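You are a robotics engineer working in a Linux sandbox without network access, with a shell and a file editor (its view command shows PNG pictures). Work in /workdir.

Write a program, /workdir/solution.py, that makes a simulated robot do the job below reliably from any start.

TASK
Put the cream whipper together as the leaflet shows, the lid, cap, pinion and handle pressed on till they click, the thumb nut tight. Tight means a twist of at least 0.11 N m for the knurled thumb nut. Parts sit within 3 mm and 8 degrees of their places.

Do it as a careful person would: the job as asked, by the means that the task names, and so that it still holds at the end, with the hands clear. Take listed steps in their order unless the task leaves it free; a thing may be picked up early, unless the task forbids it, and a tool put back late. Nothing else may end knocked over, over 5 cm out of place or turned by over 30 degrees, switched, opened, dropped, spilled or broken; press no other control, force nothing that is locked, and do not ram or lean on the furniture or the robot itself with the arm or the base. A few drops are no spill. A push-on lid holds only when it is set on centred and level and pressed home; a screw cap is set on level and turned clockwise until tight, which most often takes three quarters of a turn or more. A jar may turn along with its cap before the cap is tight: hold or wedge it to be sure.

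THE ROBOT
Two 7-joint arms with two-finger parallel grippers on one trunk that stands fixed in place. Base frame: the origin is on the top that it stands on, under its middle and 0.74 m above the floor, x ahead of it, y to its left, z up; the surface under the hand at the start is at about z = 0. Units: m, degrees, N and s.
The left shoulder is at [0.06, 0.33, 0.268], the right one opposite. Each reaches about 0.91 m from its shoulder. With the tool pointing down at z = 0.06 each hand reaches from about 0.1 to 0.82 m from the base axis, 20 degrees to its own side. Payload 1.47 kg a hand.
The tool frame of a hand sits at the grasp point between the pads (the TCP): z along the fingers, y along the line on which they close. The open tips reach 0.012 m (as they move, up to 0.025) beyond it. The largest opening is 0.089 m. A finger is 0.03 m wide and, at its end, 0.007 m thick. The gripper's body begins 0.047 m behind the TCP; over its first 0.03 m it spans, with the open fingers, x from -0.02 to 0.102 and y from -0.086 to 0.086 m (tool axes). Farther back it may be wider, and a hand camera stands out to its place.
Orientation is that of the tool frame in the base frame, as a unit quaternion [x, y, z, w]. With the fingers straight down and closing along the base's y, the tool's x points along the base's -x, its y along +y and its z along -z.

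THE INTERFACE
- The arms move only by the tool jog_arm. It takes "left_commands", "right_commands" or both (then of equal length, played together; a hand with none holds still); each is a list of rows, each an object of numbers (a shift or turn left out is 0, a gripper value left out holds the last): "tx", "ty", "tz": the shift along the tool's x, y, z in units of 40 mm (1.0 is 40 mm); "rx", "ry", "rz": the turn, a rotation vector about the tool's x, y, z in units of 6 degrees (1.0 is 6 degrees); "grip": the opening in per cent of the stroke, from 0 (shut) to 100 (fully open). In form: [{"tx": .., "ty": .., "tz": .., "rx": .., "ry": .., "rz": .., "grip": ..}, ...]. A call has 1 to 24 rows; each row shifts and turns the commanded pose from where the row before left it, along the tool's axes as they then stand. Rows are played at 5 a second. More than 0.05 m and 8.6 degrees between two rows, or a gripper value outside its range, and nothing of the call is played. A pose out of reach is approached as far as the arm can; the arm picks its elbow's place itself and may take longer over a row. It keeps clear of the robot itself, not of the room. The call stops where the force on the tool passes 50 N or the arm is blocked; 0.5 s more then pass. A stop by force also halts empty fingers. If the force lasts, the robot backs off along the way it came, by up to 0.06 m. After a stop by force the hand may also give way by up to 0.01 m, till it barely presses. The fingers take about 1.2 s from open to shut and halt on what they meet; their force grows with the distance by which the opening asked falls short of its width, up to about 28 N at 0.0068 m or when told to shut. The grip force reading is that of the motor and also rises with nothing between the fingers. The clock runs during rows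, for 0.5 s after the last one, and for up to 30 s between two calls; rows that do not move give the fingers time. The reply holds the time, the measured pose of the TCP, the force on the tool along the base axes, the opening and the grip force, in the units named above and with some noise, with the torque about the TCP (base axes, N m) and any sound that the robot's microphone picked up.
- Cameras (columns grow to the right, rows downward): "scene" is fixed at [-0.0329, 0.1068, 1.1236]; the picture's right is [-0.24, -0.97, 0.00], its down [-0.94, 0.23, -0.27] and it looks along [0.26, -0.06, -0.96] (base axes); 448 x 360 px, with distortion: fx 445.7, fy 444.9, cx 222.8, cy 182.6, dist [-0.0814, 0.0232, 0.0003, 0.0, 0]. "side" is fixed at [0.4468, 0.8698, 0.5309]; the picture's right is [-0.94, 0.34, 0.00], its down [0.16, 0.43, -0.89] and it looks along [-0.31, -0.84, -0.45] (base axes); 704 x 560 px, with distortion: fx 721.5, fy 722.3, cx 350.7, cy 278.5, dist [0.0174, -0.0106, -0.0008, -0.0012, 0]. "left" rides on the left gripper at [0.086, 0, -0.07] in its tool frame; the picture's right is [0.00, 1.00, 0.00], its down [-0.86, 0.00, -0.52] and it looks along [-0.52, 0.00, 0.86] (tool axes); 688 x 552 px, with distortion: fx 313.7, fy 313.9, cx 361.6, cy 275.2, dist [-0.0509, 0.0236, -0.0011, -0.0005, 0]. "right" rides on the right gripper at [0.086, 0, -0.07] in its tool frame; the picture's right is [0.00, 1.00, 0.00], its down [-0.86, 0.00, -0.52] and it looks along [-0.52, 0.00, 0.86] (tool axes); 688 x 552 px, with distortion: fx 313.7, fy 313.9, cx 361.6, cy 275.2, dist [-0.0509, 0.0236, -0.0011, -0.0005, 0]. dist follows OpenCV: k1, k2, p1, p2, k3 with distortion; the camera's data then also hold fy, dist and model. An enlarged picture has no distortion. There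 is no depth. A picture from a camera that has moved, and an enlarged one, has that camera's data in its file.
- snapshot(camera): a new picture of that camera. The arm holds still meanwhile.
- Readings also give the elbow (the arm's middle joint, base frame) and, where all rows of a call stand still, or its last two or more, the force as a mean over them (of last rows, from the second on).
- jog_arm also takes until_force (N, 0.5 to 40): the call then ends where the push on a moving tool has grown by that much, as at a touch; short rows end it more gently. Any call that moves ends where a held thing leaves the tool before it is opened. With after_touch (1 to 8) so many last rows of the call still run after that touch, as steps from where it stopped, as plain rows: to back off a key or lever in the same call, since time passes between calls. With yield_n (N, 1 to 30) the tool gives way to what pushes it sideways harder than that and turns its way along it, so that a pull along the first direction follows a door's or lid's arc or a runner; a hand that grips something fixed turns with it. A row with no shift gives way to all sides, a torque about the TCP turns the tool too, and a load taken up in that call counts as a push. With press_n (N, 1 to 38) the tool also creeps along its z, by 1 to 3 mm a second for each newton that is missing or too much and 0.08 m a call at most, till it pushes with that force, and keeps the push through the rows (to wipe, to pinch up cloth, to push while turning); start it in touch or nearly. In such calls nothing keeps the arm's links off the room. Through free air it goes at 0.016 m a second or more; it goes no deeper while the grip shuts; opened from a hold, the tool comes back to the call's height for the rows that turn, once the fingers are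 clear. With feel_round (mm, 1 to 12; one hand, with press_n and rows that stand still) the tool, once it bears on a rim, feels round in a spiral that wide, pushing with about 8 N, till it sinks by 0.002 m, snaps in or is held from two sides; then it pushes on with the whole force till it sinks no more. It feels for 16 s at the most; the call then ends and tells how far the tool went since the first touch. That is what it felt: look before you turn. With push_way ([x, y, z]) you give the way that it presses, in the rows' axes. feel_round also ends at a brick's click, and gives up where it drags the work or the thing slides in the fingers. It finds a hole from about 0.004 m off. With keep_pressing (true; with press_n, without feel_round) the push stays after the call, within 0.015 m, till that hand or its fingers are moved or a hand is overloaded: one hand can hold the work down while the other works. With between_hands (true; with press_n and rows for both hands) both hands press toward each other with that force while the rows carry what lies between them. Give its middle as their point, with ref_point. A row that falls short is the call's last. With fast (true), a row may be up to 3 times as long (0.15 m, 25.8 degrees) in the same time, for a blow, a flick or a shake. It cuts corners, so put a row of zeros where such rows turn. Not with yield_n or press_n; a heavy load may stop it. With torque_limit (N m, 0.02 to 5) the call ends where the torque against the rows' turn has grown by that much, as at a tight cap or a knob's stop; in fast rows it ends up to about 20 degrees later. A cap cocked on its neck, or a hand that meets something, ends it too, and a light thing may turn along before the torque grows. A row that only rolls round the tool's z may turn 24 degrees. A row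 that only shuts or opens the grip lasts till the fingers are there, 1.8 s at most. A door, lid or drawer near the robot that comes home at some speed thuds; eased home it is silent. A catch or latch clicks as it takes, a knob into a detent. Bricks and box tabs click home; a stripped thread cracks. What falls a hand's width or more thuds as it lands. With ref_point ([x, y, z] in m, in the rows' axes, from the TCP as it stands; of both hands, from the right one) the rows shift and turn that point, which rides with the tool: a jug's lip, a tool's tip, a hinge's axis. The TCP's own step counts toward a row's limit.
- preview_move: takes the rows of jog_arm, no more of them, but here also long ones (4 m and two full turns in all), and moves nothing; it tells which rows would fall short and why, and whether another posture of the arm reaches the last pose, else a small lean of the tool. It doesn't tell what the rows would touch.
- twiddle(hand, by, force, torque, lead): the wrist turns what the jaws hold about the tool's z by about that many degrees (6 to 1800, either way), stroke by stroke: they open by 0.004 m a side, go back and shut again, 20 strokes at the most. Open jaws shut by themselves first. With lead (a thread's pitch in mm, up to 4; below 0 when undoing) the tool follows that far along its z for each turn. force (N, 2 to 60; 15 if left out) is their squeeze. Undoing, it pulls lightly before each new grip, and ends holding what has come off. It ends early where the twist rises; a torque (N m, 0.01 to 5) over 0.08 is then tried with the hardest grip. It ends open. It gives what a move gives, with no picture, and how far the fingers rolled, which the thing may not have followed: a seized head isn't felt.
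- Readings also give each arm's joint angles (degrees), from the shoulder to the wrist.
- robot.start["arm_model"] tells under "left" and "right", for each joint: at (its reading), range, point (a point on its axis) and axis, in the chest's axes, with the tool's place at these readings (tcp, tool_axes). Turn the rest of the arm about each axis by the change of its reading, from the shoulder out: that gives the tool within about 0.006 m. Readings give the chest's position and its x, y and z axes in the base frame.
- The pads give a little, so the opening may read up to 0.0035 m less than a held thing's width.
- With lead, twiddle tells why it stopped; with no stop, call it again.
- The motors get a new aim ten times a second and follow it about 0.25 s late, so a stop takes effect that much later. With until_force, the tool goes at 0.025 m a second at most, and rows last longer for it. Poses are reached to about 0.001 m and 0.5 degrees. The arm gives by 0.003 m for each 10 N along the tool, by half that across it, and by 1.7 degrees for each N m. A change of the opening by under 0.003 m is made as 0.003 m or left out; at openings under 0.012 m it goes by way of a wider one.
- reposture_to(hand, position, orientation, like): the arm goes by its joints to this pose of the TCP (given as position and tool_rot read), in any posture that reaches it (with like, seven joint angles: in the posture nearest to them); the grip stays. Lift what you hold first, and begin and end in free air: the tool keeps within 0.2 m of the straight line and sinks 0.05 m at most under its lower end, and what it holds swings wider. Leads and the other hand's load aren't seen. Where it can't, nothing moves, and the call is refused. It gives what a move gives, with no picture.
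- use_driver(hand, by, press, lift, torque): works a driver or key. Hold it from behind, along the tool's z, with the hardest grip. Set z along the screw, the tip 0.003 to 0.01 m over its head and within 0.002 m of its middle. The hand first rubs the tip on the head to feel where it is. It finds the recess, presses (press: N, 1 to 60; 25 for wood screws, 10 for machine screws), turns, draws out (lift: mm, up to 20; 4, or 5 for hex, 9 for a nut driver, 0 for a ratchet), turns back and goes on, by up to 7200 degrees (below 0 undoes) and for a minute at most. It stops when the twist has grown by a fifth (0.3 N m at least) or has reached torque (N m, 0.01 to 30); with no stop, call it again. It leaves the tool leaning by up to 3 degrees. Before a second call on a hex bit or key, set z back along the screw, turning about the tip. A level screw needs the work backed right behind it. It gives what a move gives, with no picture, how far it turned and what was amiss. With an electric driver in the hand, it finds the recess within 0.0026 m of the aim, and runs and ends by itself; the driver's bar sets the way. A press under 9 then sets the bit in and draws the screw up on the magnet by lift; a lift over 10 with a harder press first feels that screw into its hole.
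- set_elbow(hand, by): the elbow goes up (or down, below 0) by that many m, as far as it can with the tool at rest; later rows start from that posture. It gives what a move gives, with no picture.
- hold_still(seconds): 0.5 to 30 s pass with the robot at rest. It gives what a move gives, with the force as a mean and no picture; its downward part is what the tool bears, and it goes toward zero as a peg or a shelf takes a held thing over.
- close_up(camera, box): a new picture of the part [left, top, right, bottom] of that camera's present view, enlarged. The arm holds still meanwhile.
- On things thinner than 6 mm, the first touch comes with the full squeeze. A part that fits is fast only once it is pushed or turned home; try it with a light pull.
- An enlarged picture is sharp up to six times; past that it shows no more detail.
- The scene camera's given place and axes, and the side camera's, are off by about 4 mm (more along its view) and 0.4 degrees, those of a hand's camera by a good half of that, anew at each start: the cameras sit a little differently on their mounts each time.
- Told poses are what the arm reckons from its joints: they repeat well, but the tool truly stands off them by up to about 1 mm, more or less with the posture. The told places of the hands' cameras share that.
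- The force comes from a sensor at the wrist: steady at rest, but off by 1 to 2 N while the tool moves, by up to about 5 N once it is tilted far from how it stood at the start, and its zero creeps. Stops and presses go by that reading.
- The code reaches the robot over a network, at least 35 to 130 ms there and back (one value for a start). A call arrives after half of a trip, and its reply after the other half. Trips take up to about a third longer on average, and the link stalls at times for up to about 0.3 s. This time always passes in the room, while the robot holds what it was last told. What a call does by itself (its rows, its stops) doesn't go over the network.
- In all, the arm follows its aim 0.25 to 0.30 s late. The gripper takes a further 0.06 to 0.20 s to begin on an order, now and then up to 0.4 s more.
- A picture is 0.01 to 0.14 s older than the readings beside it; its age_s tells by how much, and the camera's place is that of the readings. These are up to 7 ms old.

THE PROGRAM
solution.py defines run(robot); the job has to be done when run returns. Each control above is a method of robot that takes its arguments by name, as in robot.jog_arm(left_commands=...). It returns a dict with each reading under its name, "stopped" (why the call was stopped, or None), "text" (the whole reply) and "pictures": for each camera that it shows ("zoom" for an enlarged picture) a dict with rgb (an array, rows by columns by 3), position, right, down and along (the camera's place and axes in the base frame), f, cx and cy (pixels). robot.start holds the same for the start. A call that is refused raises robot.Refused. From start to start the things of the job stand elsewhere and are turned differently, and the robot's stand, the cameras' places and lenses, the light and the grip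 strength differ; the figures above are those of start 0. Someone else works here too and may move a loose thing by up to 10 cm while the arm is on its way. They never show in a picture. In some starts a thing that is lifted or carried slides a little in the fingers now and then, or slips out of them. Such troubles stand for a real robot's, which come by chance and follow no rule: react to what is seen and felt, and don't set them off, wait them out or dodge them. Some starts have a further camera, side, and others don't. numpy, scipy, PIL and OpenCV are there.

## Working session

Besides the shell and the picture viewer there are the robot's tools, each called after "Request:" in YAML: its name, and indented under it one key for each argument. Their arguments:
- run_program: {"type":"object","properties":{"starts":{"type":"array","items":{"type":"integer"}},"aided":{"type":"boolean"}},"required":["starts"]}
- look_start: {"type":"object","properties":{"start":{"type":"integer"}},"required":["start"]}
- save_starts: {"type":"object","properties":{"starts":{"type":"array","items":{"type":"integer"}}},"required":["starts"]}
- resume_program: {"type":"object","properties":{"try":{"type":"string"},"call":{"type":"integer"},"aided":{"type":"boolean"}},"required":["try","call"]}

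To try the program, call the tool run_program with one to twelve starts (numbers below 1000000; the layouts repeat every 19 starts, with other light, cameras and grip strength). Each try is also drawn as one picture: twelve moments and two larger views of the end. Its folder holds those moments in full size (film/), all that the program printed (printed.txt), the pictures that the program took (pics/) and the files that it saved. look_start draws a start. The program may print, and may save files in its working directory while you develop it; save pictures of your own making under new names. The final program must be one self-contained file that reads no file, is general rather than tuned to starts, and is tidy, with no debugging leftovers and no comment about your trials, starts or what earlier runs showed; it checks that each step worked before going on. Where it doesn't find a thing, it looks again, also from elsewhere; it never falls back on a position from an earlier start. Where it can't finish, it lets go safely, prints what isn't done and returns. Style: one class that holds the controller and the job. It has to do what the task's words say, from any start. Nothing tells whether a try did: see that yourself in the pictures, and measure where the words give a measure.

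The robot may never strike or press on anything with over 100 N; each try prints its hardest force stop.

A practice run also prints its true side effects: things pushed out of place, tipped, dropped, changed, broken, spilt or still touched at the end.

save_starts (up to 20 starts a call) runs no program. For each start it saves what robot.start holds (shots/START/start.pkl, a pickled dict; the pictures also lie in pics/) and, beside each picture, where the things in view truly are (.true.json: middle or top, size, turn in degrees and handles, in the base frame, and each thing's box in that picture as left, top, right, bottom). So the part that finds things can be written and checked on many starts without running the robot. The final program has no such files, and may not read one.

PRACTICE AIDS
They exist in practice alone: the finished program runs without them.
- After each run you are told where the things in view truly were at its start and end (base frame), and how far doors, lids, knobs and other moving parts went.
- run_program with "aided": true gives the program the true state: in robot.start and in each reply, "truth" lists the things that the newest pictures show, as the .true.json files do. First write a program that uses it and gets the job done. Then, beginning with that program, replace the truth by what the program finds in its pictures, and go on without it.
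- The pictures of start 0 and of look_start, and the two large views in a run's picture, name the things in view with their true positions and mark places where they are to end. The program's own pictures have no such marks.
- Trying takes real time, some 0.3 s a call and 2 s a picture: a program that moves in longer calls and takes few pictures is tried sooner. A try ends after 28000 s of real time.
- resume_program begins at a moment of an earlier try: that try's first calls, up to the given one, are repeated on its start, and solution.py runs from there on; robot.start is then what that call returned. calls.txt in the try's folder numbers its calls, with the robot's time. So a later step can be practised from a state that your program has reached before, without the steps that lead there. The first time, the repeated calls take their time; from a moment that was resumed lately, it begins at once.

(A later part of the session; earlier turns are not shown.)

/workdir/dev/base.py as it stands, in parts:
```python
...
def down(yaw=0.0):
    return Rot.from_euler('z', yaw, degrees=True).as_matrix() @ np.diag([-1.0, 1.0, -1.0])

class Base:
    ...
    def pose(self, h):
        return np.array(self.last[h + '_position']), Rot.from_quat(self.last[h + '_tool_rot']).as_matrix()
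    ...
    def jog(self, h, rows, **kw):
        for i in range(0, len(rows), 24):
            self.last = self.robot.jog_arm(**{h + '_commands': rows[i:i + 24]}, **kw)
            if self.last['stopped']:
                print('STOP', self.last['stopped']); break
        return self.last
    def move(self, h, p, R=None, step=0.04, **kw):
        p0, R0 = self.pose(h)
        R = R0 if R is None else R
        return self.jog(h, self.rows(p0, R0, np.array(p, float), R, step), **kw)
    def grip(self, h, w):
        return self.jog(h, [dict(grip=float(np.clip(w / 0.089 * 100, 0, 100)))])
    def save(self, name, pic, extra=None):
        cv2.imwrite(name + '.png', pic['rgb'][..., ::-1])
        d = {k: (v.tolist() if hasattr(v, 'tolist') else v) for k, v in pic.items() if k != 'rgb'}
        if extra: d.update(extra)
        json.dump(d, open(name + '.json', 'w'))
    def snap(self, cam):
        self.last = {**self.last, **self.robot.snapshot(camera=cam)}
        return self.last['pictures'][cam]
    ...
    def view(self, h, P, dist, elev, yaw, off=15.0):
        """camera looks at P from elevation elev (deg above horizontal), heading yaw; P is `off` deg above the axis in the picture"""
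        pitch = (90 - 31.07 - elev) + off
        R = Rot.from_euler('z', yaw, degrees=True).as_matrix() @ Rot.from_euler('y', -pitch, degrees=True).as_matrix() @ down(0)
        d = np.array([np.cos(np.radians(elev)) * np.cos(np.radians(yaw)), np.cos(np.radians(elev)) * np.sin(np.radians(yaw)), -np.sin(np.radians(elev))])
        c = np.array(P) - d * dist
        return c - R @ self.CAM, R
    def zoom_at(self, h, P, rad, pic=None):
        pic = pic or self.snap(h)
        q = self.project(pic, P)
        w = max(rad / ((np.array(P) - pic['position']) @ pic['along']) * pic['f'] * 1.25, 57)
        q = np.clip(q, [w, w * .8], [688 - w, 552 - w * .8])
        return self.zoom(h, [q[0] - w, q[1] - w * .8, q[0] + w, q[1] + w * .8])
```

View /workdir/v/a.png

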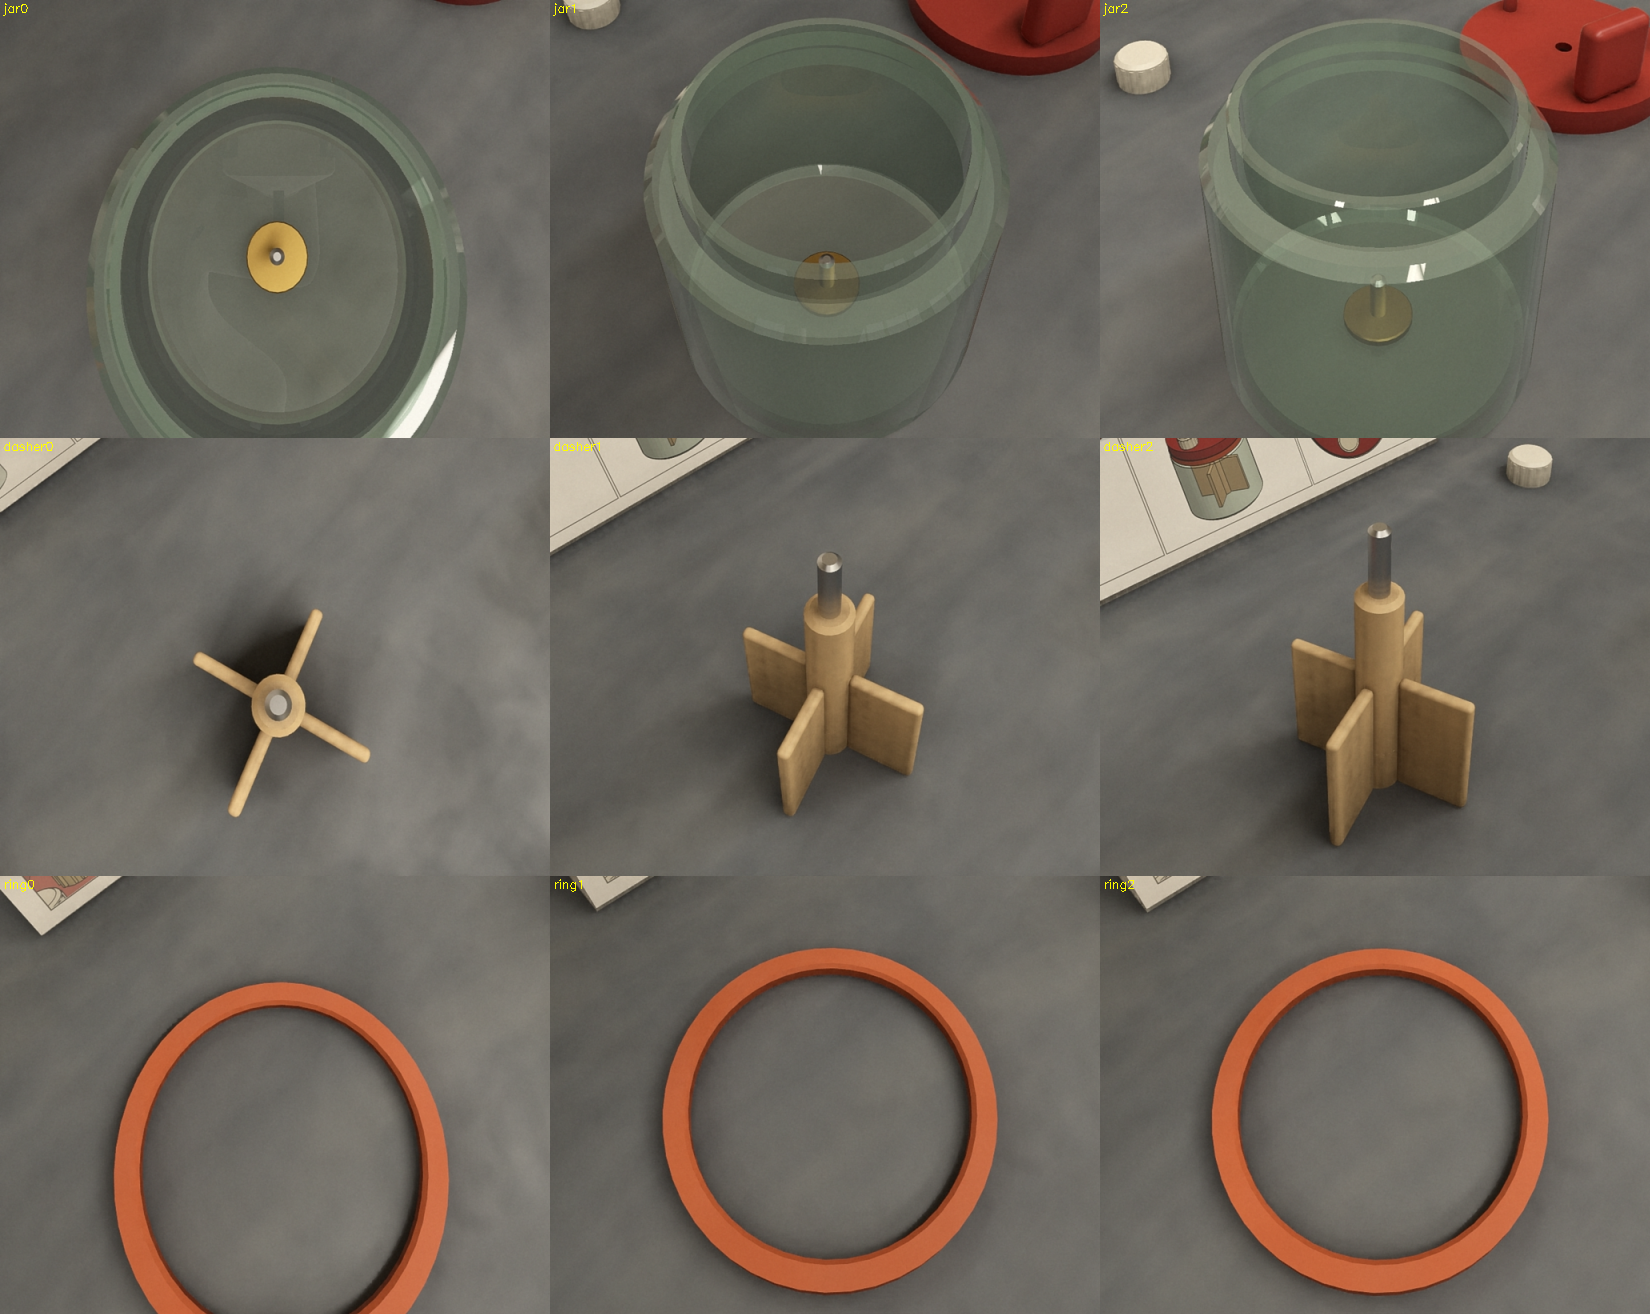

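View /workdir/v/b.png

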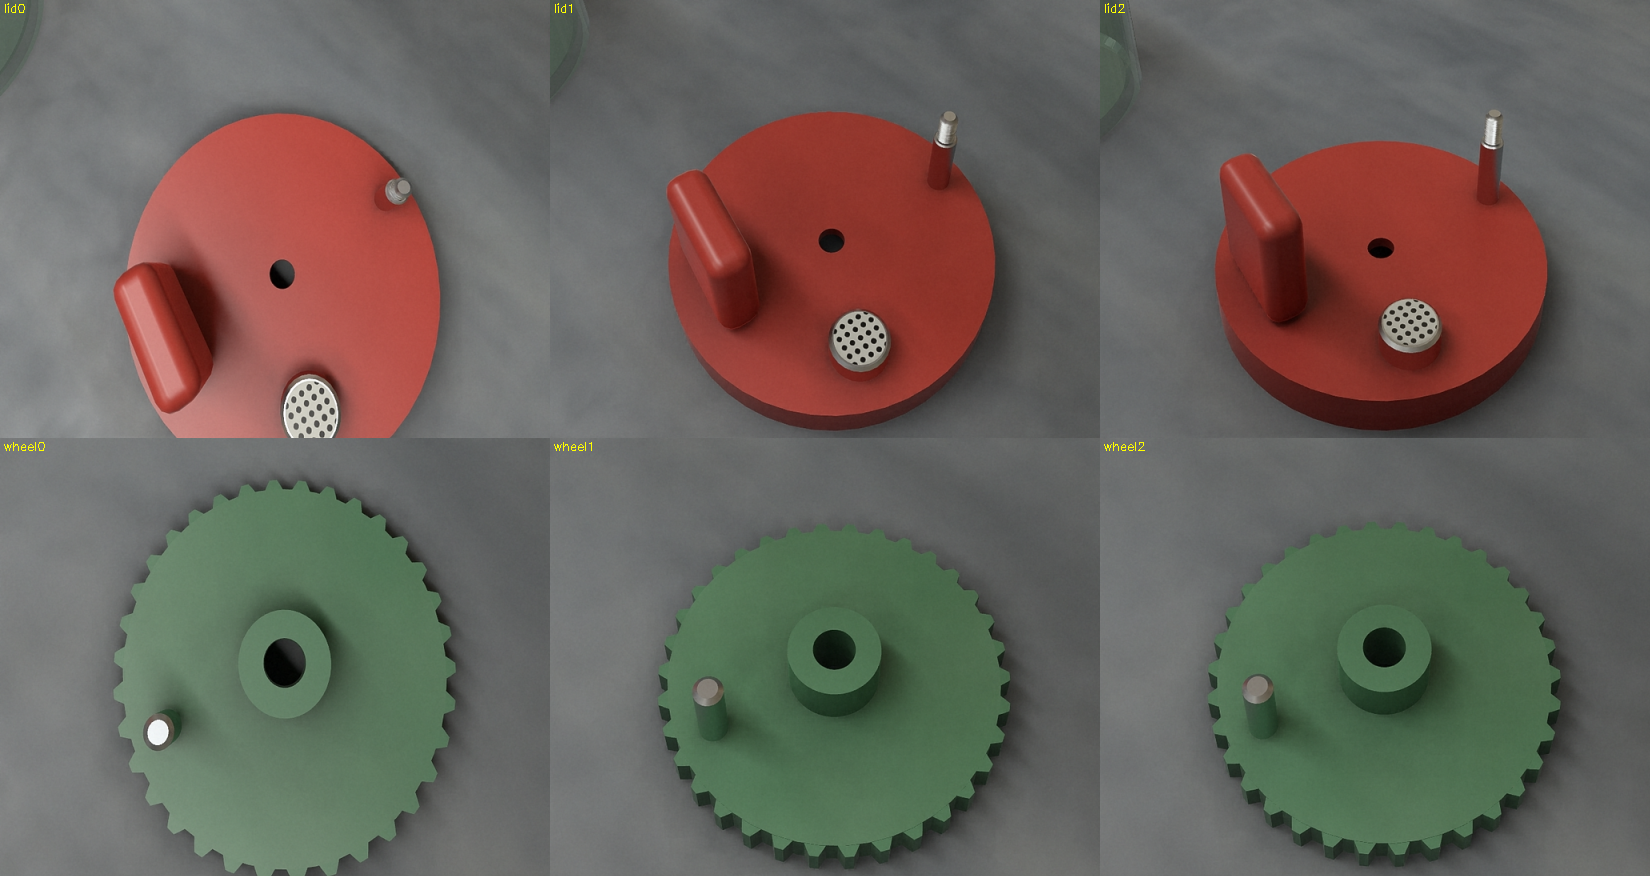

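View /workdir/v/c.png

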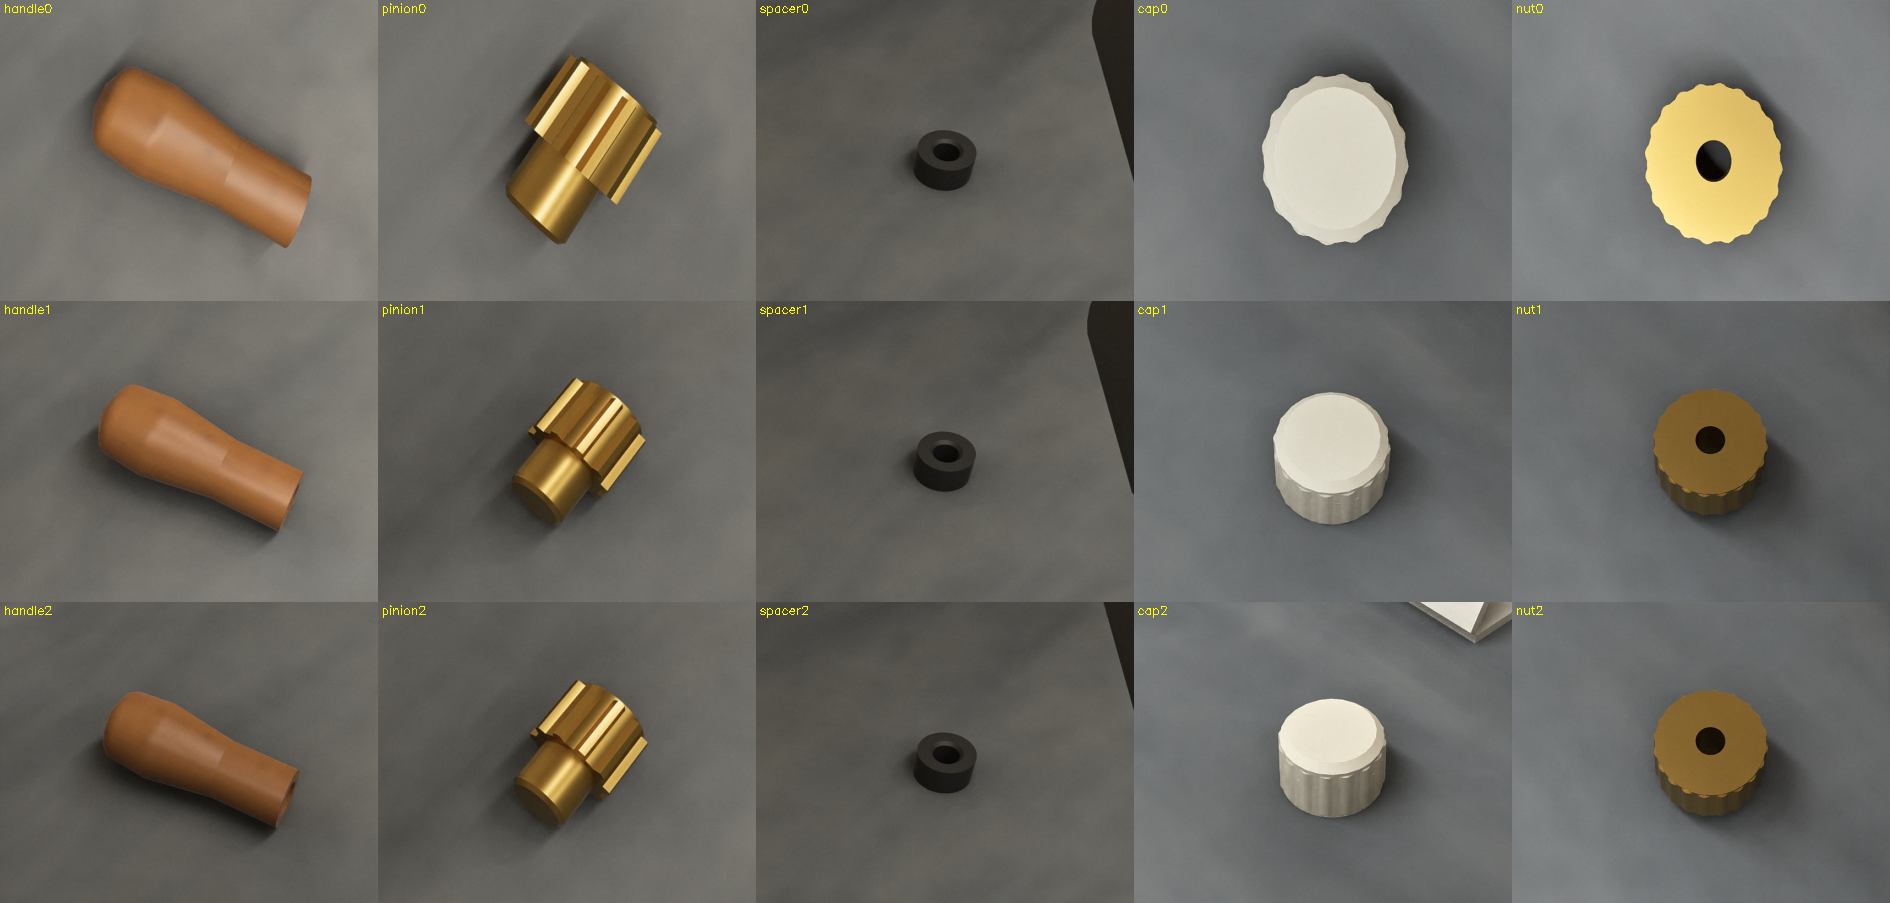

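```bash
cd /workdir; cat > dev/e4.py <<'E'
def run(robot):
    np.set_printoptions(precision=2,suppress=True,linewidth=200)
    b = Base(robot)
    h='left'
    def rep(tag,p,R):
        p1,R1=b.pose(h); print(tag,'t',b.last['t'],'err mm',(p1-p)*1e3,'deg',np.degrees(Rot.from_matrix(R1@R.T).as_rotvec()),b.last[h+'_joint angles'],b.last[h+'_wrist_force'])
    p=np.array([0.33,0.15,0.25]);R=down(20)
    b.move(h,p,R);rep('move',p,R)
    for i in range(3):
        b.last=robot.hold_still(seconds=0.5);rep('hold',p,R)
    for i in range(3):
        b.jog(h,[dict(tx=0)]);rep('zero',p,R)
    for i in range(4):
        b.move(h,p,R);rep('again',p,R)
    for i in range(6):
        b.jog(h,[dict(tx=0.2/40)]);p=p+R[:,0]*0.0002;rep('x.2',p,R)
    for i in range(6):
        b.jog(h,[dict(tx=-0.2/40)]);p=p-R[:,0]*0.0002;rep('x-.2',p,R)
    for i in range(4):
        b.jog(h,[dict(tz=10/40)]);p=p+R[:,2]*0.01;rep('z10',p,R)
    for i in range(4):
        b.jog(h,[dict(tz=-10/40)]);p=p-R[:,2]*0.01;rep('z-10',p,R)
    for i in range(4):
        b.jog(h,[dict(rz=-3)]*5);R=R@Rot.from_euler('z',-90,degrees=True).as_matrix();rep('rz',p,R)
        print(b.last['text'].split('\n')[-4:])
    for i in range(4):
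        b.jog(h,[dict(rz=3)]*5);R=R@Rot.from_euler('z',90,degrees=True).as_matrix();rep('rz',p,R)
    r=robot.preview_move(left_commands=[dict(tx=-3),dict(ry=-10),dict(ry=20)]);print(r)
    r=robot.preview_move(left_commands=[dict(tx=-1)]);print(r)
    r=robot.preview_move(left_commands=[dict(tx=8,ty=-4,tz=4)]);print(r)
    r=robot.preview_move(left_commands=[dict(rz=20)]);print(r)
    r=robot.reposture_to(hand='left',position=[0.3,0.2,0.25],orientation=Rot.from_matrix(down(170)).as_quat().tolist());print(r['text'])
    b.last=r
    for w in (0.05,0.03,0.02,0.0):
        b.grip(h,w);print(b.last['t'],b.last[h+'_grip_width'],b.last[h+'_finger_force'])
        b.save('g%d'%(w*1000),b.snap(h))
E
cat dev/base.py dev/e4.py > solution.py
```

```text
(no output)
```

Request:
run_program:
  starts: [8]

```text
start 8: the program ran to its end; ended at 50 s after 52 calls; force stops 0; side effects: none; picture: runs/005_start8/film.png
truly, at the start (base frame, m): whipper jar middle [0.284, -0.006, 0.055], turned -44.0 degrees; wooden dasher middle [0.398, 0.198, 0.062], turned -161.0 degrees; rubber sealing ring middle [0.45, 0.383, 0.004], turned -99.0 degrees; black spacer middle [0.492, -0.295, 0.005], turned -62.0 degrees; crank wheel middle [0.367, -0.367, 0.012], turned 160.0 degrees; whipper lid middle [0.333, -0.195, 0.028], turned -14.0 degrees; strainer cap middle [0.485, -0.028, 0.009], turned 151.0 degrees; brass pinion middle [0.225, 0.259, 0.01], turned 97.0 degrees; knurled thumb nut middle [0.208, -0.186, 0.008], turned 2.0 degrees; crank handle middle [0.247, 0.155, 0.009], turned 133.0 degrees; whipper leaflet middle [0.66, 0.184, 0.133], turned -93.0 degrees
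truly, at the end (base frame, m): whipper jar middle [0.284, -0.006, 0.055], turned -44.0 degrees; wooden dasher middle [0.398, 0.198, 0.062], turned -161.0 degrees; rubber sealing ring middle [0.45, 0.383, 0.004], turned -99.0 degrees; black spacer middle [0.492, -0.295, 0.005], turned -62.0 degrees; crank wheel middle [0.367, -0.367, 0.012], turned 160.0 degrees; whipper lid middle [0.333, -0.195, 0.028], turned -14.0 degrees; strainer cap middle [0.485, -0.028, 0.009], turned 151.0 degrees; brass pinion middle [0.225, 0.259, 0.01], turned 97.0 degrees; knurled thumb nut middle [0.208, -0.186, 0.008], turned 2.0 degrees; crank handle middle [0.247, 0.155, 0.009], turned 133.0 degrees; whipper leaflet middle [0.66, 0.184, 0.133], turned -93.0 degrees
, -0.0, 0.268]', 'chest axes: [[1.0, 0.0, 0.0], [0.0, 1.0, 0.0], [0.0, 0.0, 1.0]]']
rz t 34.1 err mm [-0.4  0.5 -0.9] deg [ 0.45  0.08 -8.52] [-51.0, -71.8, 53.7, 135.5, 50.5, 99.8, 175.4] [-0.1, 0.3, -0.3]
['right_elbow: [0.0238, -0.4439, 0.54]', "left joints allow a turn about the tool's z of: [360.0, 0.0]", 'chest position: [0.0001, -0.0, 0.268]', 'chest axes: [[1.0, -0.0001, 0.0], [0.0001, 1.0, 0.0], [0.0, 0.0, 1.0]]']
rz t 35.8 err mm [ 0.1  0.2 -0.1] deg [ 0.1   0.35 -8.8 ] [-34.6, -53.1, 50.4, 137.6, 38.1, 84.6, 98.1] [-0.1, 0.5, -0.2]
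rz t 37.4 err mm [-0.4  0.3 -0.2] deg [ 0.34  0.06 -8.98] [-13.6, -39.0, 38.5, 139.6, 23.7, 74.4, 22.3] [-0.1, 0.3, -0.2]
rz t 39.1 err mm [-0.2 -0.3 -0.8] deg [ 0.1   0.35 -8.97] [7.3, -31.8, 22.3, 140.3, 12.3, 70.4, -56.8] [0.3, 0.2, -0.1]
rz t 40.7 err mm [-0.4  0.  -0.5] deg [ 0.32  0.17 -9.09] [25.7, -29.6, 6.9, 140.7, 3.5, 69.0, -138.6] [-0.2, 0.5, 0.2]
{'stopped': None, 'text': 'every row is in reach', 'every row is in reach': '', 'pictures': {}}
{'stopped': None, 'text': 'every row is in reach', 'every row is in reach': '', 'pictures': {}}
{'stopped': None, 'text': "left hand would fall short: row 1 (row 1: the arm would meet the robot's body; short by 0.014 m and 0.0 degrees; no clear posture reaches the last pose from here; it does with the tool turned by [17.0, 25.0, 0.0] degrees about the base axes)", 'left hand would fall short': "row 1 (row 1: the arm would meet the robot's body; short by 0.014 m and 0.0 degrees; no clear posture reaches the last pose from here; it does with the tool turned by [17.0, 25.0, 0.0] degrees about the base axes)", 'pictures': {}}
{'stopped': None, 'text': 'every row is in reach', 'every row is in reach': '', 'pictures': {}}
t: 44.1
left_position: [0.3, 0.2004, 0.2497]
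left_tool_rot: [0.996, -0.087, 0.001, 0.0]
left_wrist_force: [0.0, 0.3, 0.0]
left_ft_torque: [-0.05, -0.01, 0.0]
left_grip_width: 0.0888
left_finger_force: 0.1
left_joint angles: [-47.3, -74.1, 46.4, 143.5, 45.1, 99.9, -31.4]
left_elbow: [-0.0961, 0.104, 0.383]
right_position: [0.3506, -0.1744, 0.3378]
right_tool_rot: [0.0, 1.0, 0.0, 0.0]
right_wrist_force: [0.0, 0.0, 0.2]
right_ft_torque: [0.0, -0.01, 0.0]
right_grip_width: 0.0888
right_finger_force: 0.1
right_joint angles: [61.8, -32.7, -24.6, 125.6, -13.1, 84.8, -138.1]
right_elbow: [0.0238, -0.4439, 0.54]
chest position: [-0.0, -0.0, 0.268]
chest axes: [[1.0, 0.0, 0.0], [0.0, 1.0, 0.0], [0.0, 0.0, 1.0]]
45.5 0.05 0.1
46.9 0.03 0.0
48.3 0.02 0.1
49.7 0.0 22.9
```

```bash
cd /workdir; cat $(ls -d runs/* | tail -1)/printed.txt
```

```text
move t 1.4 err mm [ 0.3 -0.6  0.4] deg [0.09 0.13 0.04] [47.2, -30.0, -11.5, 140.5, -6.1, 69.2, -120.6] [0.1, 0.3, 0.4]
hold t 2.6 err mm [ 0.2 -0.7  0.2] deg [0.09 0.13 0.04] [47.2, -30.1, -11.5, 140.6, -6.1, 69.2, -120.6] [0.0, 0.2, -0.1]
hold t 3.7 err mm [ 0.3 -0.7  0.2] deg [0.09 0.13 0.04] [47.2, -30.0, -11.5, 140.6, -6.1, 69.2, -120.6] [0.2, 0.2, -0.1]
hold t 4.8 err mm [ 0.3 -0.7  0.2] deg [0.09 0.13 0.04] [47.2, -30.0, -11.5, 140.6, -6.1, 69.2, -120.6] [0.1, 0.3, 0.1]
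zero t 5.6 err mm [ 0.3 -0.7  0.2] deg [0.09 0.13 0.04] [47.2, -30.0, -11.5, 140.6, -6.1, 69.2, -120.6] [0.1, 0.2, 0.0]
zero t 6.5 err mm [ 0.3 -0.7  0.2] deg [0.09 0.13 0.04] [47.2, -30.0, -11.5, 140.6, -6.1, 69.2, -120.6] [0.1, 0.2, 0.0]
zero t 7.3 err mm [ 0.3 -0.7  0.2] deg [0.09 0.13 0.04] [47.2, -30.0, -11.5, 140.6, -6.1, 69.2, -120.6] [0.2, 0.4, 0.1]
again t 8.1 err mm [0.1 1.  0.1] deg [0.09 0.13 0.04] [47.1, -30.2, -11.6, 140.7, -6.2, 69.2, -120.7] [0.1, 0.1, 0.0]
again t 9.0 err mm [ 0.2 -0.5  0.1] deg [ 0.08 -0.45  0.04] [47.1, -30.4, -11.2, 140.9, -6.4, 68.8, -120.3] [-0.1, 0.5, 0.1]
again t 9.8 err mm [ 0.2 -0.2  0.1] deg [-0.47  0.03  0.04] [47.2, -30.4, -11.7, 140.9, -5.9, 68.9, -120.9] [0.0, 0.3, -0.2]
again t 10.7 err mm [-0.1  0.2  0.1] deg [-0.02  0.11 -0.08] [47.2, -30.2, -11.5, 140.7, -6.1, 69.2, -120.7] [-0.7, 0.6, 0.2]
x.2 t 11.5 err mm [ 0.09  0.57 -0.1 ] deg [0.09 0.13 0.04] [47.1, -30.2, -11.5, 140.7, -6.1, 69.2, -120.7] [-0.4, 0.4, -0.1]
x.2 t 12.3 err mm [-0.72 -0.46 -0.1 ] deg [0.09 0.13 0.04] [47.2, -30.2, -11.3, 140.8, -6.1, 69.2, -120.5] [0.0, 0.0, -0.2]
x.2 t 13.2 err mm [-0.44 -0.29 -0.1 ] deg [0.09 0.13 0.04] [47.2, -30.3, -11.4, 140.8, -6.1, 69.2, -120.5] [0.1, 0.0, -0.2]
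x.2 t 14.0 err mm [-0.25 -0.23 -0.1 ] deg [0.09 0.13 0.04] [47.2, -30.2, -11.4, 140.8, -6.1, 69.2, -120.5] [0.1, 0.0, -0.1]
x.2 t 14.8 err mm [-0.06 -0.16 -0.1 ] deg [0.09 0.13 0.04] [47.2, -30.2, -11.4, 140.8, -6.1, 69.2, -120.5] [0.1, 0.1, -0.1]
x.2 t 15.7 err mm [ 0.13 -0.09 -0.1 ] deg [0.09 0.13 0.04] [47.2, -30.2, -11.4, 140.8, -6.1, 69.2, -120.5] [0.0, -0.1, -0.1]
x-.2 t 16.5 err mm [-0.06 -0.16 -0.1 ] deg [0.09 0.13 0.04] [47.2, -30.2, -11.4, 140.8, -6.1, 69.2, -120.5] [0.1, 0.1, -0.1]
x-.2 t 17.4 err mm [-0.25 -0.23 -0.1 ] deg [0.09 0.13 0.04] [47.2, -30.2, -11.4, 140.8, -6.1, 69.2, -120.5] [0.1, -0.1, 0.0]
x-.2 t 18.2 err mm [-0.44 -0.29 -0.1 ] deg [0.09 0.13 0.04] [47.2, -30.2, -11.4, 140.8, -6.1, 69.2, -120.5] [0.1, 0.1, -0.1]
x-.2 t 19.1 err mm [-0.62 -0.36 -0.1 ] deg [0.09 0.13 0.04] [47.2, -30.2, -11.4, 140.8, -6.1, 69.2, -120.5] [0.0, -0.1, -0.1]
x-.2 t 19.9 err mm [-0.81 -0.43 -0.1 ] deg [0.09 0.13 0.04] [47.2, -30.2, -11.4, 140.8, -6.1, 69.2, -120.5] [0.0, 0.0, -0.2]
x-.2 t 20.8 err mm [-0.2  0.6 -0.2] deg [0.09 0.13 0.04] [47.1, -30.2, -11.5, 140.8, -6.1, 69.2, -120.7] [0.1, 0.2, -0.2]
z10 t 21.6 err mm [-0.6  0.3 -0.8] deg [0.09 0.13 0.04] [47.1, -29.9, -11.6, 142.2, -6.2, 67.4, -120.6] [-0.1, 0.1, 0.1]
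z10 t 22.4 err mm [-0.9  0.  -0.7] deg [0.09 0.13 0.04] [47.1, -29.4, -11.7, 143.5, -6.3, 65.6, -120.6] [-0.2, 0.2, -0.3]
z10 t 23.3 err mm [-0.3  0.8 -0.3] deg [0.09 0.13 0.04] [47.0, -28.9, -12.0, 144.8, -6.4, 63.9, -120.7] [-0.1, 0.1, -0.4]
z10 t 24.1 err mm [-0.2  0.8 -0.3] deg [0.09 0.13 0.04] [47.0, -28.3, -12.1, 146.0, -6.5, 62.0, -120.7] [0.1, 0.5, 0.2]
z-10 t 25.0 err mm [-0.3  0.5  0.3] deg [0.   0.   0.04] [46.9, -29.0, -11.9, 144.8, -6.4, 63.8, -120.7] [0.1, 0.4, 0.0]
z-10 t 25.8 err mm [-0.6 -0.1 -0.1] deg [0.09 0.13 0.04] [47.0, -29.4, -11.6, 143.5, -6.2, 65.6, -120.6] [0.1, 0.2, -0.4]
z-10 t 26.7 err mm [-1.1  0.5 -0.3] deg [-0.02  0.11  0.04] [47.0, -30.0, -11.5, 142.3, -6.2, 67.4, -120.6] [-0.1, 0.4, -0.2]
z-10 t 27.5 err mm [-0.6  0.5  0.1] deg [-0.02  0.11  0.04] [47.0, -30.2, -11.4, 140.8, -6.1, 69.2, -120.7] [-0.5, 0.2, -0.2]
rz t 29.1 err mm [-0.1  0.6  0.2] deg [-0.03  0.16  0.11] [28.6, -29.5, 4.2, 140.7, 2.4, 69.0, -38.6] [-0.3, 0.3, 0.0]
['right_elbow: [0.0239, -0.4441, 0.5411]', "left joints allow a turn about the tool's z of: [210.0, -260.0]", 'chest position: [-0.0, -0.0, 0.268]', 'chest axes: [[1.0, 0.0, 0.0], [0.0, 1.0, 0.0], [0.0, 0.0, 1.0]]']
rz t 30.8 err mm [-0.1  0.2 -0.4] deg [0.07 0.25 0.04] [10.2, -31.4, 19.8, 140.5, 10.9, 69.9, 43.5] [-0.2, 0.4, -0.1]
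['right_elbow: [0.0238, -0.4439, 0.54]', "left joints allow a turn about the tool's z of: [300.0, -170.0]", 'chest position: [-0.0, -0.0, 0.268]', 'chest axes: [[1.0, 0.0, 0.0], [0.0, 1.0, 0.0], [0.0, 0.0, 1.0]]']
rz t 32.4 err mm [-0.2  0.  -0.6] deg [ 0.13  0.19 -0.05] [-9.5, -37.1, 35.5, 139.7, 21.4, 73.3, 123.5] [-0.1, 0.3, 0.0]
['right_elbow: [0.0238, -0.4439, 0.54]', "left joints allow a turn about the tool's z of: [360.0, -80.0]", 'chest position: [-0.0, -0.0, 0.268]', 'chest axes: [[1.0, 0.0, 0.0], [0.0, 1.0, 0.0], [0.0, 0.0, 1.0]]']
rz t 34.1 err mm [-0.4  0.5 -0.9] deg [ 0.45  0.08 -8.52] [-51.0, -71.8, 53.7, 135.5, 50.5, 99.8, 175.4] [-0.1, 0.3, -0.3]
['right_elbow: [0.0238, -0.4439, 0.54]', "left joints allow a turn about the tool's z of: [360.0, 0.0]", 'chest position: [0.0001, -0.0, 0.268]', 'chest axes: [[1.0, -0.0001, 0.0], [0.0001, 1.0, 0.0], [0.0, 0.0, 1.0]]']
rz t 35.8 err mm [ 0.1  0.2 -0.1] deg [ 0.1   0.35 -8.8 ] [-34.6, -53.1, 50.4, 137.6, 38.1, 84.6, 98.1] [-0.1, 0.5, -0.2]
rz t 37.4 err mm [-0.4  0.3 -0.2] deg [ 0.34  0.06 -8.98] [-13.6, -39.0, 38.5, 139.6, 23.7, 74.4, 22.3] [-0.1, 0.3, -0.2]
rz t 39.1 err mm [-0.2 -0.3 -0.8] deg [ 0.1   0.35 -8.97] [7.3, -31.8, 22.3, 140.3, 12.3, 70.4, -56.8] [0.3, 0.2, -0.1]
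rz t 40.7 err mm [-0.4  0.  -0.5] deg [ 0.32  0.17 -9.09] [25.7, -29.6, 6.9, 140.7, 3.5, 69.0, -138.6] [-0.2, 0.5, 0.2]
{'stopped': None, 'text': 'every row is in reach', 'every row is in reach': '', 'pictures': {}}
{'stopped': None, 'text': 'every row is in reach', 'every row is in reach': '', 'pictures': {}}
{'stopped': None, 'text': "left hand would fall short: row 1 (row 1: the arm would meet the robot's body; short by 0.014 m and 0.0 degrees; no clear posture reaches the last pose from here; it does with the tool turned by [17.0, 25.0, 0.0] degrees about the base axes)", 'left hand would fall short': "row 1 (row 1: the arm would meet the robot's body; short by 0.014 m and 0.0 degrees; no clear posture reaches the last pose from here; it does with the tool turned by [17.0, 25.0, 0.0] degrees about the base axes)", 'pictures': {}}
{'stopped': None, 'text': 'every row is in reach', 'every row is in reach': '', 'pictures': {}}
t: 44.1
left_position: [0.3, 0.2004, 0.2497]
left_tool_rot: [0.996, -0.087, 0.001, 0.0]
left_wrist_force: [0.0, 0.3, 0.0]
left_ft_torque: [-0.05, -0.01, 0.0]
left_grip_width: 0.0888
left_finger_force: 0.1
left_joint angles: [-47.3, -74.1, 46.4, 143.5, 45.1, 99.9, -31.4]
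left_elbow: [-0.0961, 0.104, 0.383]
right_position: [0.3506, -0.1744, 0.3378]
right_tool_rot: [0.0, 1.0, 0.0, 0.0]
right_wrist_force: [0.0, 0.0, 0.2]
right_ft_torque: [0.0, -0.01, 0.0]
right_grip_width: 0.0888
right_finger_force: 0.1
right_joint angles: [61.8, -32.7, -24.6, 125.6, -13.1, 84.8, -138.1]
right_elbow: [0.0238, -0.4439, 0.54]
chest position: [-0.0, -0.0, 0.268]
chest axes: [[1.0, 0.0, 0.0], [0.0, 1.0, 0.0], [0.0, 0.0, 1.0]]
45.5 0.05 0.1
46.9 0.03 0.0
48.3 0.02 0.1
49.7 0.0 22.9
```

```bash
cd /workdir; cat > dev/vis.py <<'E'
import numpy as np, cv2, json
def load(name):
    name=name[:-4] if name.endswith('.png') else name
    d=json.load(open(name+'.json'))
    for k in ('position','right','down','along','dist'):
        if k in d: d[k]=np.array(d[k],float)
    d['rgb']=cv2.imread(name+'.png')[...,::-1].copy()
    return d
def project(pic,P):
    d=np.asarray(P,float)-pic['position']
    z=d@pic['along']; x=d@pic['right']/z; y=d@pic['down']/z
    k=pic.get('dist',np.zeros(5)); r2=x*x+y*y; s=1+k[0]*r2+k[1]*r2*r2
    xd=x*s+2*k[2]*x*y+k[3]*(r2+2*x*x); yd=y*s+k[2]*(r2+2*y*y)+2*k[3]*x*y
    return np.stack([pic['f']*xd+pic['cx'],pic.get('fy',pic['f'])*yd+pic['cy']],-1)
def plane(pic,O,U,V,ur,vr,s,grid=5):
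    """ur, vr in mm; s px per mm; V up"""
    u=np.arange(ur[0],ur[1],1/s); v=np.arange(vr[1],vr[0],-1/s)
    P=np.array(O)+u[None,:,None]*1e-3*np.array(U)+v[:,None,None]*1e-3*np.array(V)
    q=project(pic,P).astype(np.float32)
    im=cv2.remap(pic['rgb'][...,::-1].copy(),q[...,0],q[...,1],cv2.INTER_CUBIC)
    if grid:
        ov=im.copy()
        for a in range(int(np.ceil(ur[0]/grid))*grid,int(ur[1]),grid):
            x=int(round((a-ur[0])*s)); cv2.line(ov,(x,0),(x,im.shape[0]),(255,255,0),1); 
            if a%(2*grid)==0: cv2.putText(im,str(a),(x+1,10),0,0.35,(0,255,255),1)
        for a in range(int(np.ceil(vr[0]/grid))*grid,int(vr[1]),grid):
            y=int(round((vr[1]-a)*s)); cv2.line(ov,(0,y),(im.shape[1],y),(255,255,0),1)
            if a%(2*grid)==0: cv2.putText(im,str(a),(0,y-1),0,0.35,(0,255,255),1)
        im=cv2.addWeighted(im,0.8,ov,0.2,0)
    return im
def side(pic,c,R,z0,z1,s,grid=5):
    d=np.array([c[0],c[1],0])-pic['position']; d[2]=0; d/=np.linalg.norm(d)
    return plane(pic,[c[0],c[1],0],[d[1],-d[0],0],[0,0,1],(-R,R),(z0,z1),s,grid)
def mont(ims,cols):
    H=max(i.shape[0] for i in ims);W=max(i.shape[1] for i in ims)
    M=np.zeros((H*((len(ims)+cols-1)//cols),W*cols,3),np.uint8)
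    for k,i in enumerate(ims): M[k//cols*H:k//cols*H+i.shape[0],k%cols*W:k%cols*W+i.shape[1]]=i
    return M
E
cat > dev/e5.py <<'E'
def run(robot):
    b = Base(robot)
    T={t['name'].split()[-1]:np.array(t['centre']) for t in robot.start['truth']}
    def go(h,p,R,like=None):
        try:
            b.last=robot.reposture_to(hand=h,position=list(map(float,p)),orientation=Rot.from_matrix(R).as_quat().tolist(),**({'like':like} if like else {}))
            print(h,b.last['t'],b.last[h+'_joint angles'],b.last['stopped']); return True
        except robot.Refused as e: print('refused',e); return False
    def shots(h,n,pts,dist,elev,yaw,off=0):
        p,R=b.view(h,T[n],dist,elev,yaw,off)
        hi=p+np.array([0,0,0.27-p[2]])
        if not go(h,hi,R): return
        b.move(h,p,R); robot.hold_still(seconds=0.5); pic=b.snap(h)
        for k,(d,rad) in enumerate(pts):
            b.save('%s_%d_%d_%d'%(n,elev,yaw,k), b.zoom_at(h,T[n]+np.array(d),rad,pic), dict(centre=T[n].tolist()))
        b.move(h,hi,R)
    go('right',[0.25,-0.55,0.3],down(0))
    h='left'; O=(0,0,0)
    shots(h,'jar',[(O,0.08),((0,0,-0.04),0.02),((0,0,0.045),0.055)],0.26,15,-90,-5)
    shots(h,'dasher',[(O,0.08),((0,0,0.04),0.02)],0.24,15,-90,-5)
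    go('left',[0.25,0.55,0.3],down(0))
    h='right'
    shots(h,'lid',[(O,0.06),((0.039,-0.01,0.01),0.02)],0.24,20,90,-5)
    shots(h,'wheel',[(O,0.04)],0.22,22,90,-5)
    shots(h,'spacer',[(O,0.02)],0.22,22,60,-5)
    shots(h,'nut',[(O,0.02)],0.22,22,120,-5)
E
cat dev/base.py dev/e5.py > solution.py
```

```text
(no output)
```

Request:
run_program:
  starts: [8]
  aided: true

```text
start 8: the program ran to its end; ended at 50 s after 42 calls; force stops 0; side effects: none; picture: runs/006_start8/film.png
truly, at the start (base frame, m): whipper jar middle [0.284, -0.006, 0.055], turned -44.0 degrees; wooden dasher middle [0.398, 0.198, 0.062], turned -161.0 degrees; rubber sealing ring middle [0.45, 0.383, 0.004], turned -99.0 degrees; black spacer middle [0.492, -0.295, 0.005], turned -62.0 degrees; crank wheel middle [0.367, -0.367, 0.012], turned 160.0 degrees; whipper lid middle [0.333, -0.195, 0.028], turned -14.0 degrees; strainer cap middle [0.485, -0.028, 0.009], turned 151.0 degrees; brass pinion middle [0.225, 0.259, 0.01], turned 97.0 degrees; knurled thumb nut middle [0.208, -0.186, 0.008], turned 2.0 degrees; crank handle middle [0.247, 0.155, 0.009], turned 133.0 degrees; whipper leaflet middle [0.66, 0.184, 0.133], turned -93.0 degrees
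truly, at the end (base frame, m): whipper jar middle [0.284, -0.006, 0.055], turned -44.0 degrees; wooden dasher middle [0.398, 0.198, 0.062], turned -161.0 degrees; rubber sealing ring middle [0.45, 0.383, 0.004], turned -99.0 degrees; black spacer middle [0.492, -0.295, 0.005], turned -62.0 degrees; crank wheel middle [0.367, -0.367, 0.012], turned 160.0 degrees; whipper lid middle [0.333, -0.195, 0.028], turned -14.0 degrees; strainer cap middle [0.485, -0.028, 0.009], turned 151.0 degrees; brass pinion middle [0.225, 0.259, 0.01], turned 97.0 degrees; knurled thumb nut middle [0.208, -0.186, 0.008], turned 2.0 degrees; crank handle middle [0.247, 0.155, 0.009], turned 133.0 degrees
right 5.0 [-136.7, -75.4, 44.2, 132.3, 45.9, 110.0, 76.5] None
left 10.1 [-15.7, -55.5, 21.0, 156.6, 56.3, 84.9, 76.7] None
left 17.1 [-21.4, -19.5, -0.7, 134.4, 35.7, 83.2, 57.6] None
left 24.5 [-71.7, -39.1, 16.4, 137.4, 10.5, 80.8, 119.7] None
right 26.3 [-92.6, -58.3, 45.5, 139.3, 53.2, 119.8, 29.2] None
right 33.0 [-49.7, -12.7, 8.5, 124.6, 25.1, 90.8, 43.4] None
right 39.3 [-42.2, -22.5, 16.0, 135.8, 40.9, 70.0, 76.8] None
right 45.4 [-14.9, -42.1, 2.2, 146.9, 24.5, 97.6, 45.2] None
```

```bash
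cd /workdir; ls runs/006_start8; cat > dev/t.py <<'E'
import sys; sys.path.insert(0,'dev')
from vis import *
D='runs/006_start8/'
def S(n,R,z0,z1,s,c=None,g=5):
    p=load(D+n); return side(p,c or p['centre'],R,z0,z1,s,g)
cv2.imwrite('v/a.png',mont([S('jar_15_-90_0',70,-20,130,6),S('dasher_15_-90_0',50,-15,135,6)],2))
cv2.imwrite('v/b.png',mont([S('lid_20_90_0',65,-25,70,7),S('wheel_22_90_0',40,-15,35,11),S('spacer_22_60_0',15,-6,18,22,g=2),S('nut_22_120_0',16,-5,24,22,g=2)],2))
E
python3 dev/t.py
```

```text
calls.txt
dasher_15_-90_0.json
dasher_15_-90_0.png
dasher_15_-90_1.json
dasher_15_-90_1.png
film
film.png
jar_15_-90_0.json
jar_15_-90_0.png
jar_15_-90_1.json
jar_15_-90_1.png
jar_15_-90_2.json
jar_15_-90_2.png
lid_20_90_0.json
lid_20_90_0.png
lid_20_90_1.json
lid_20_90_1.png
nut_22_120_0.json
nut_22_120_0.png
pics
printed.txt
solution.py
spacer_22_60_0.json
spacer_22_60_0.png
wheel_22_90_0.json
wheel_22_90_0.png
```

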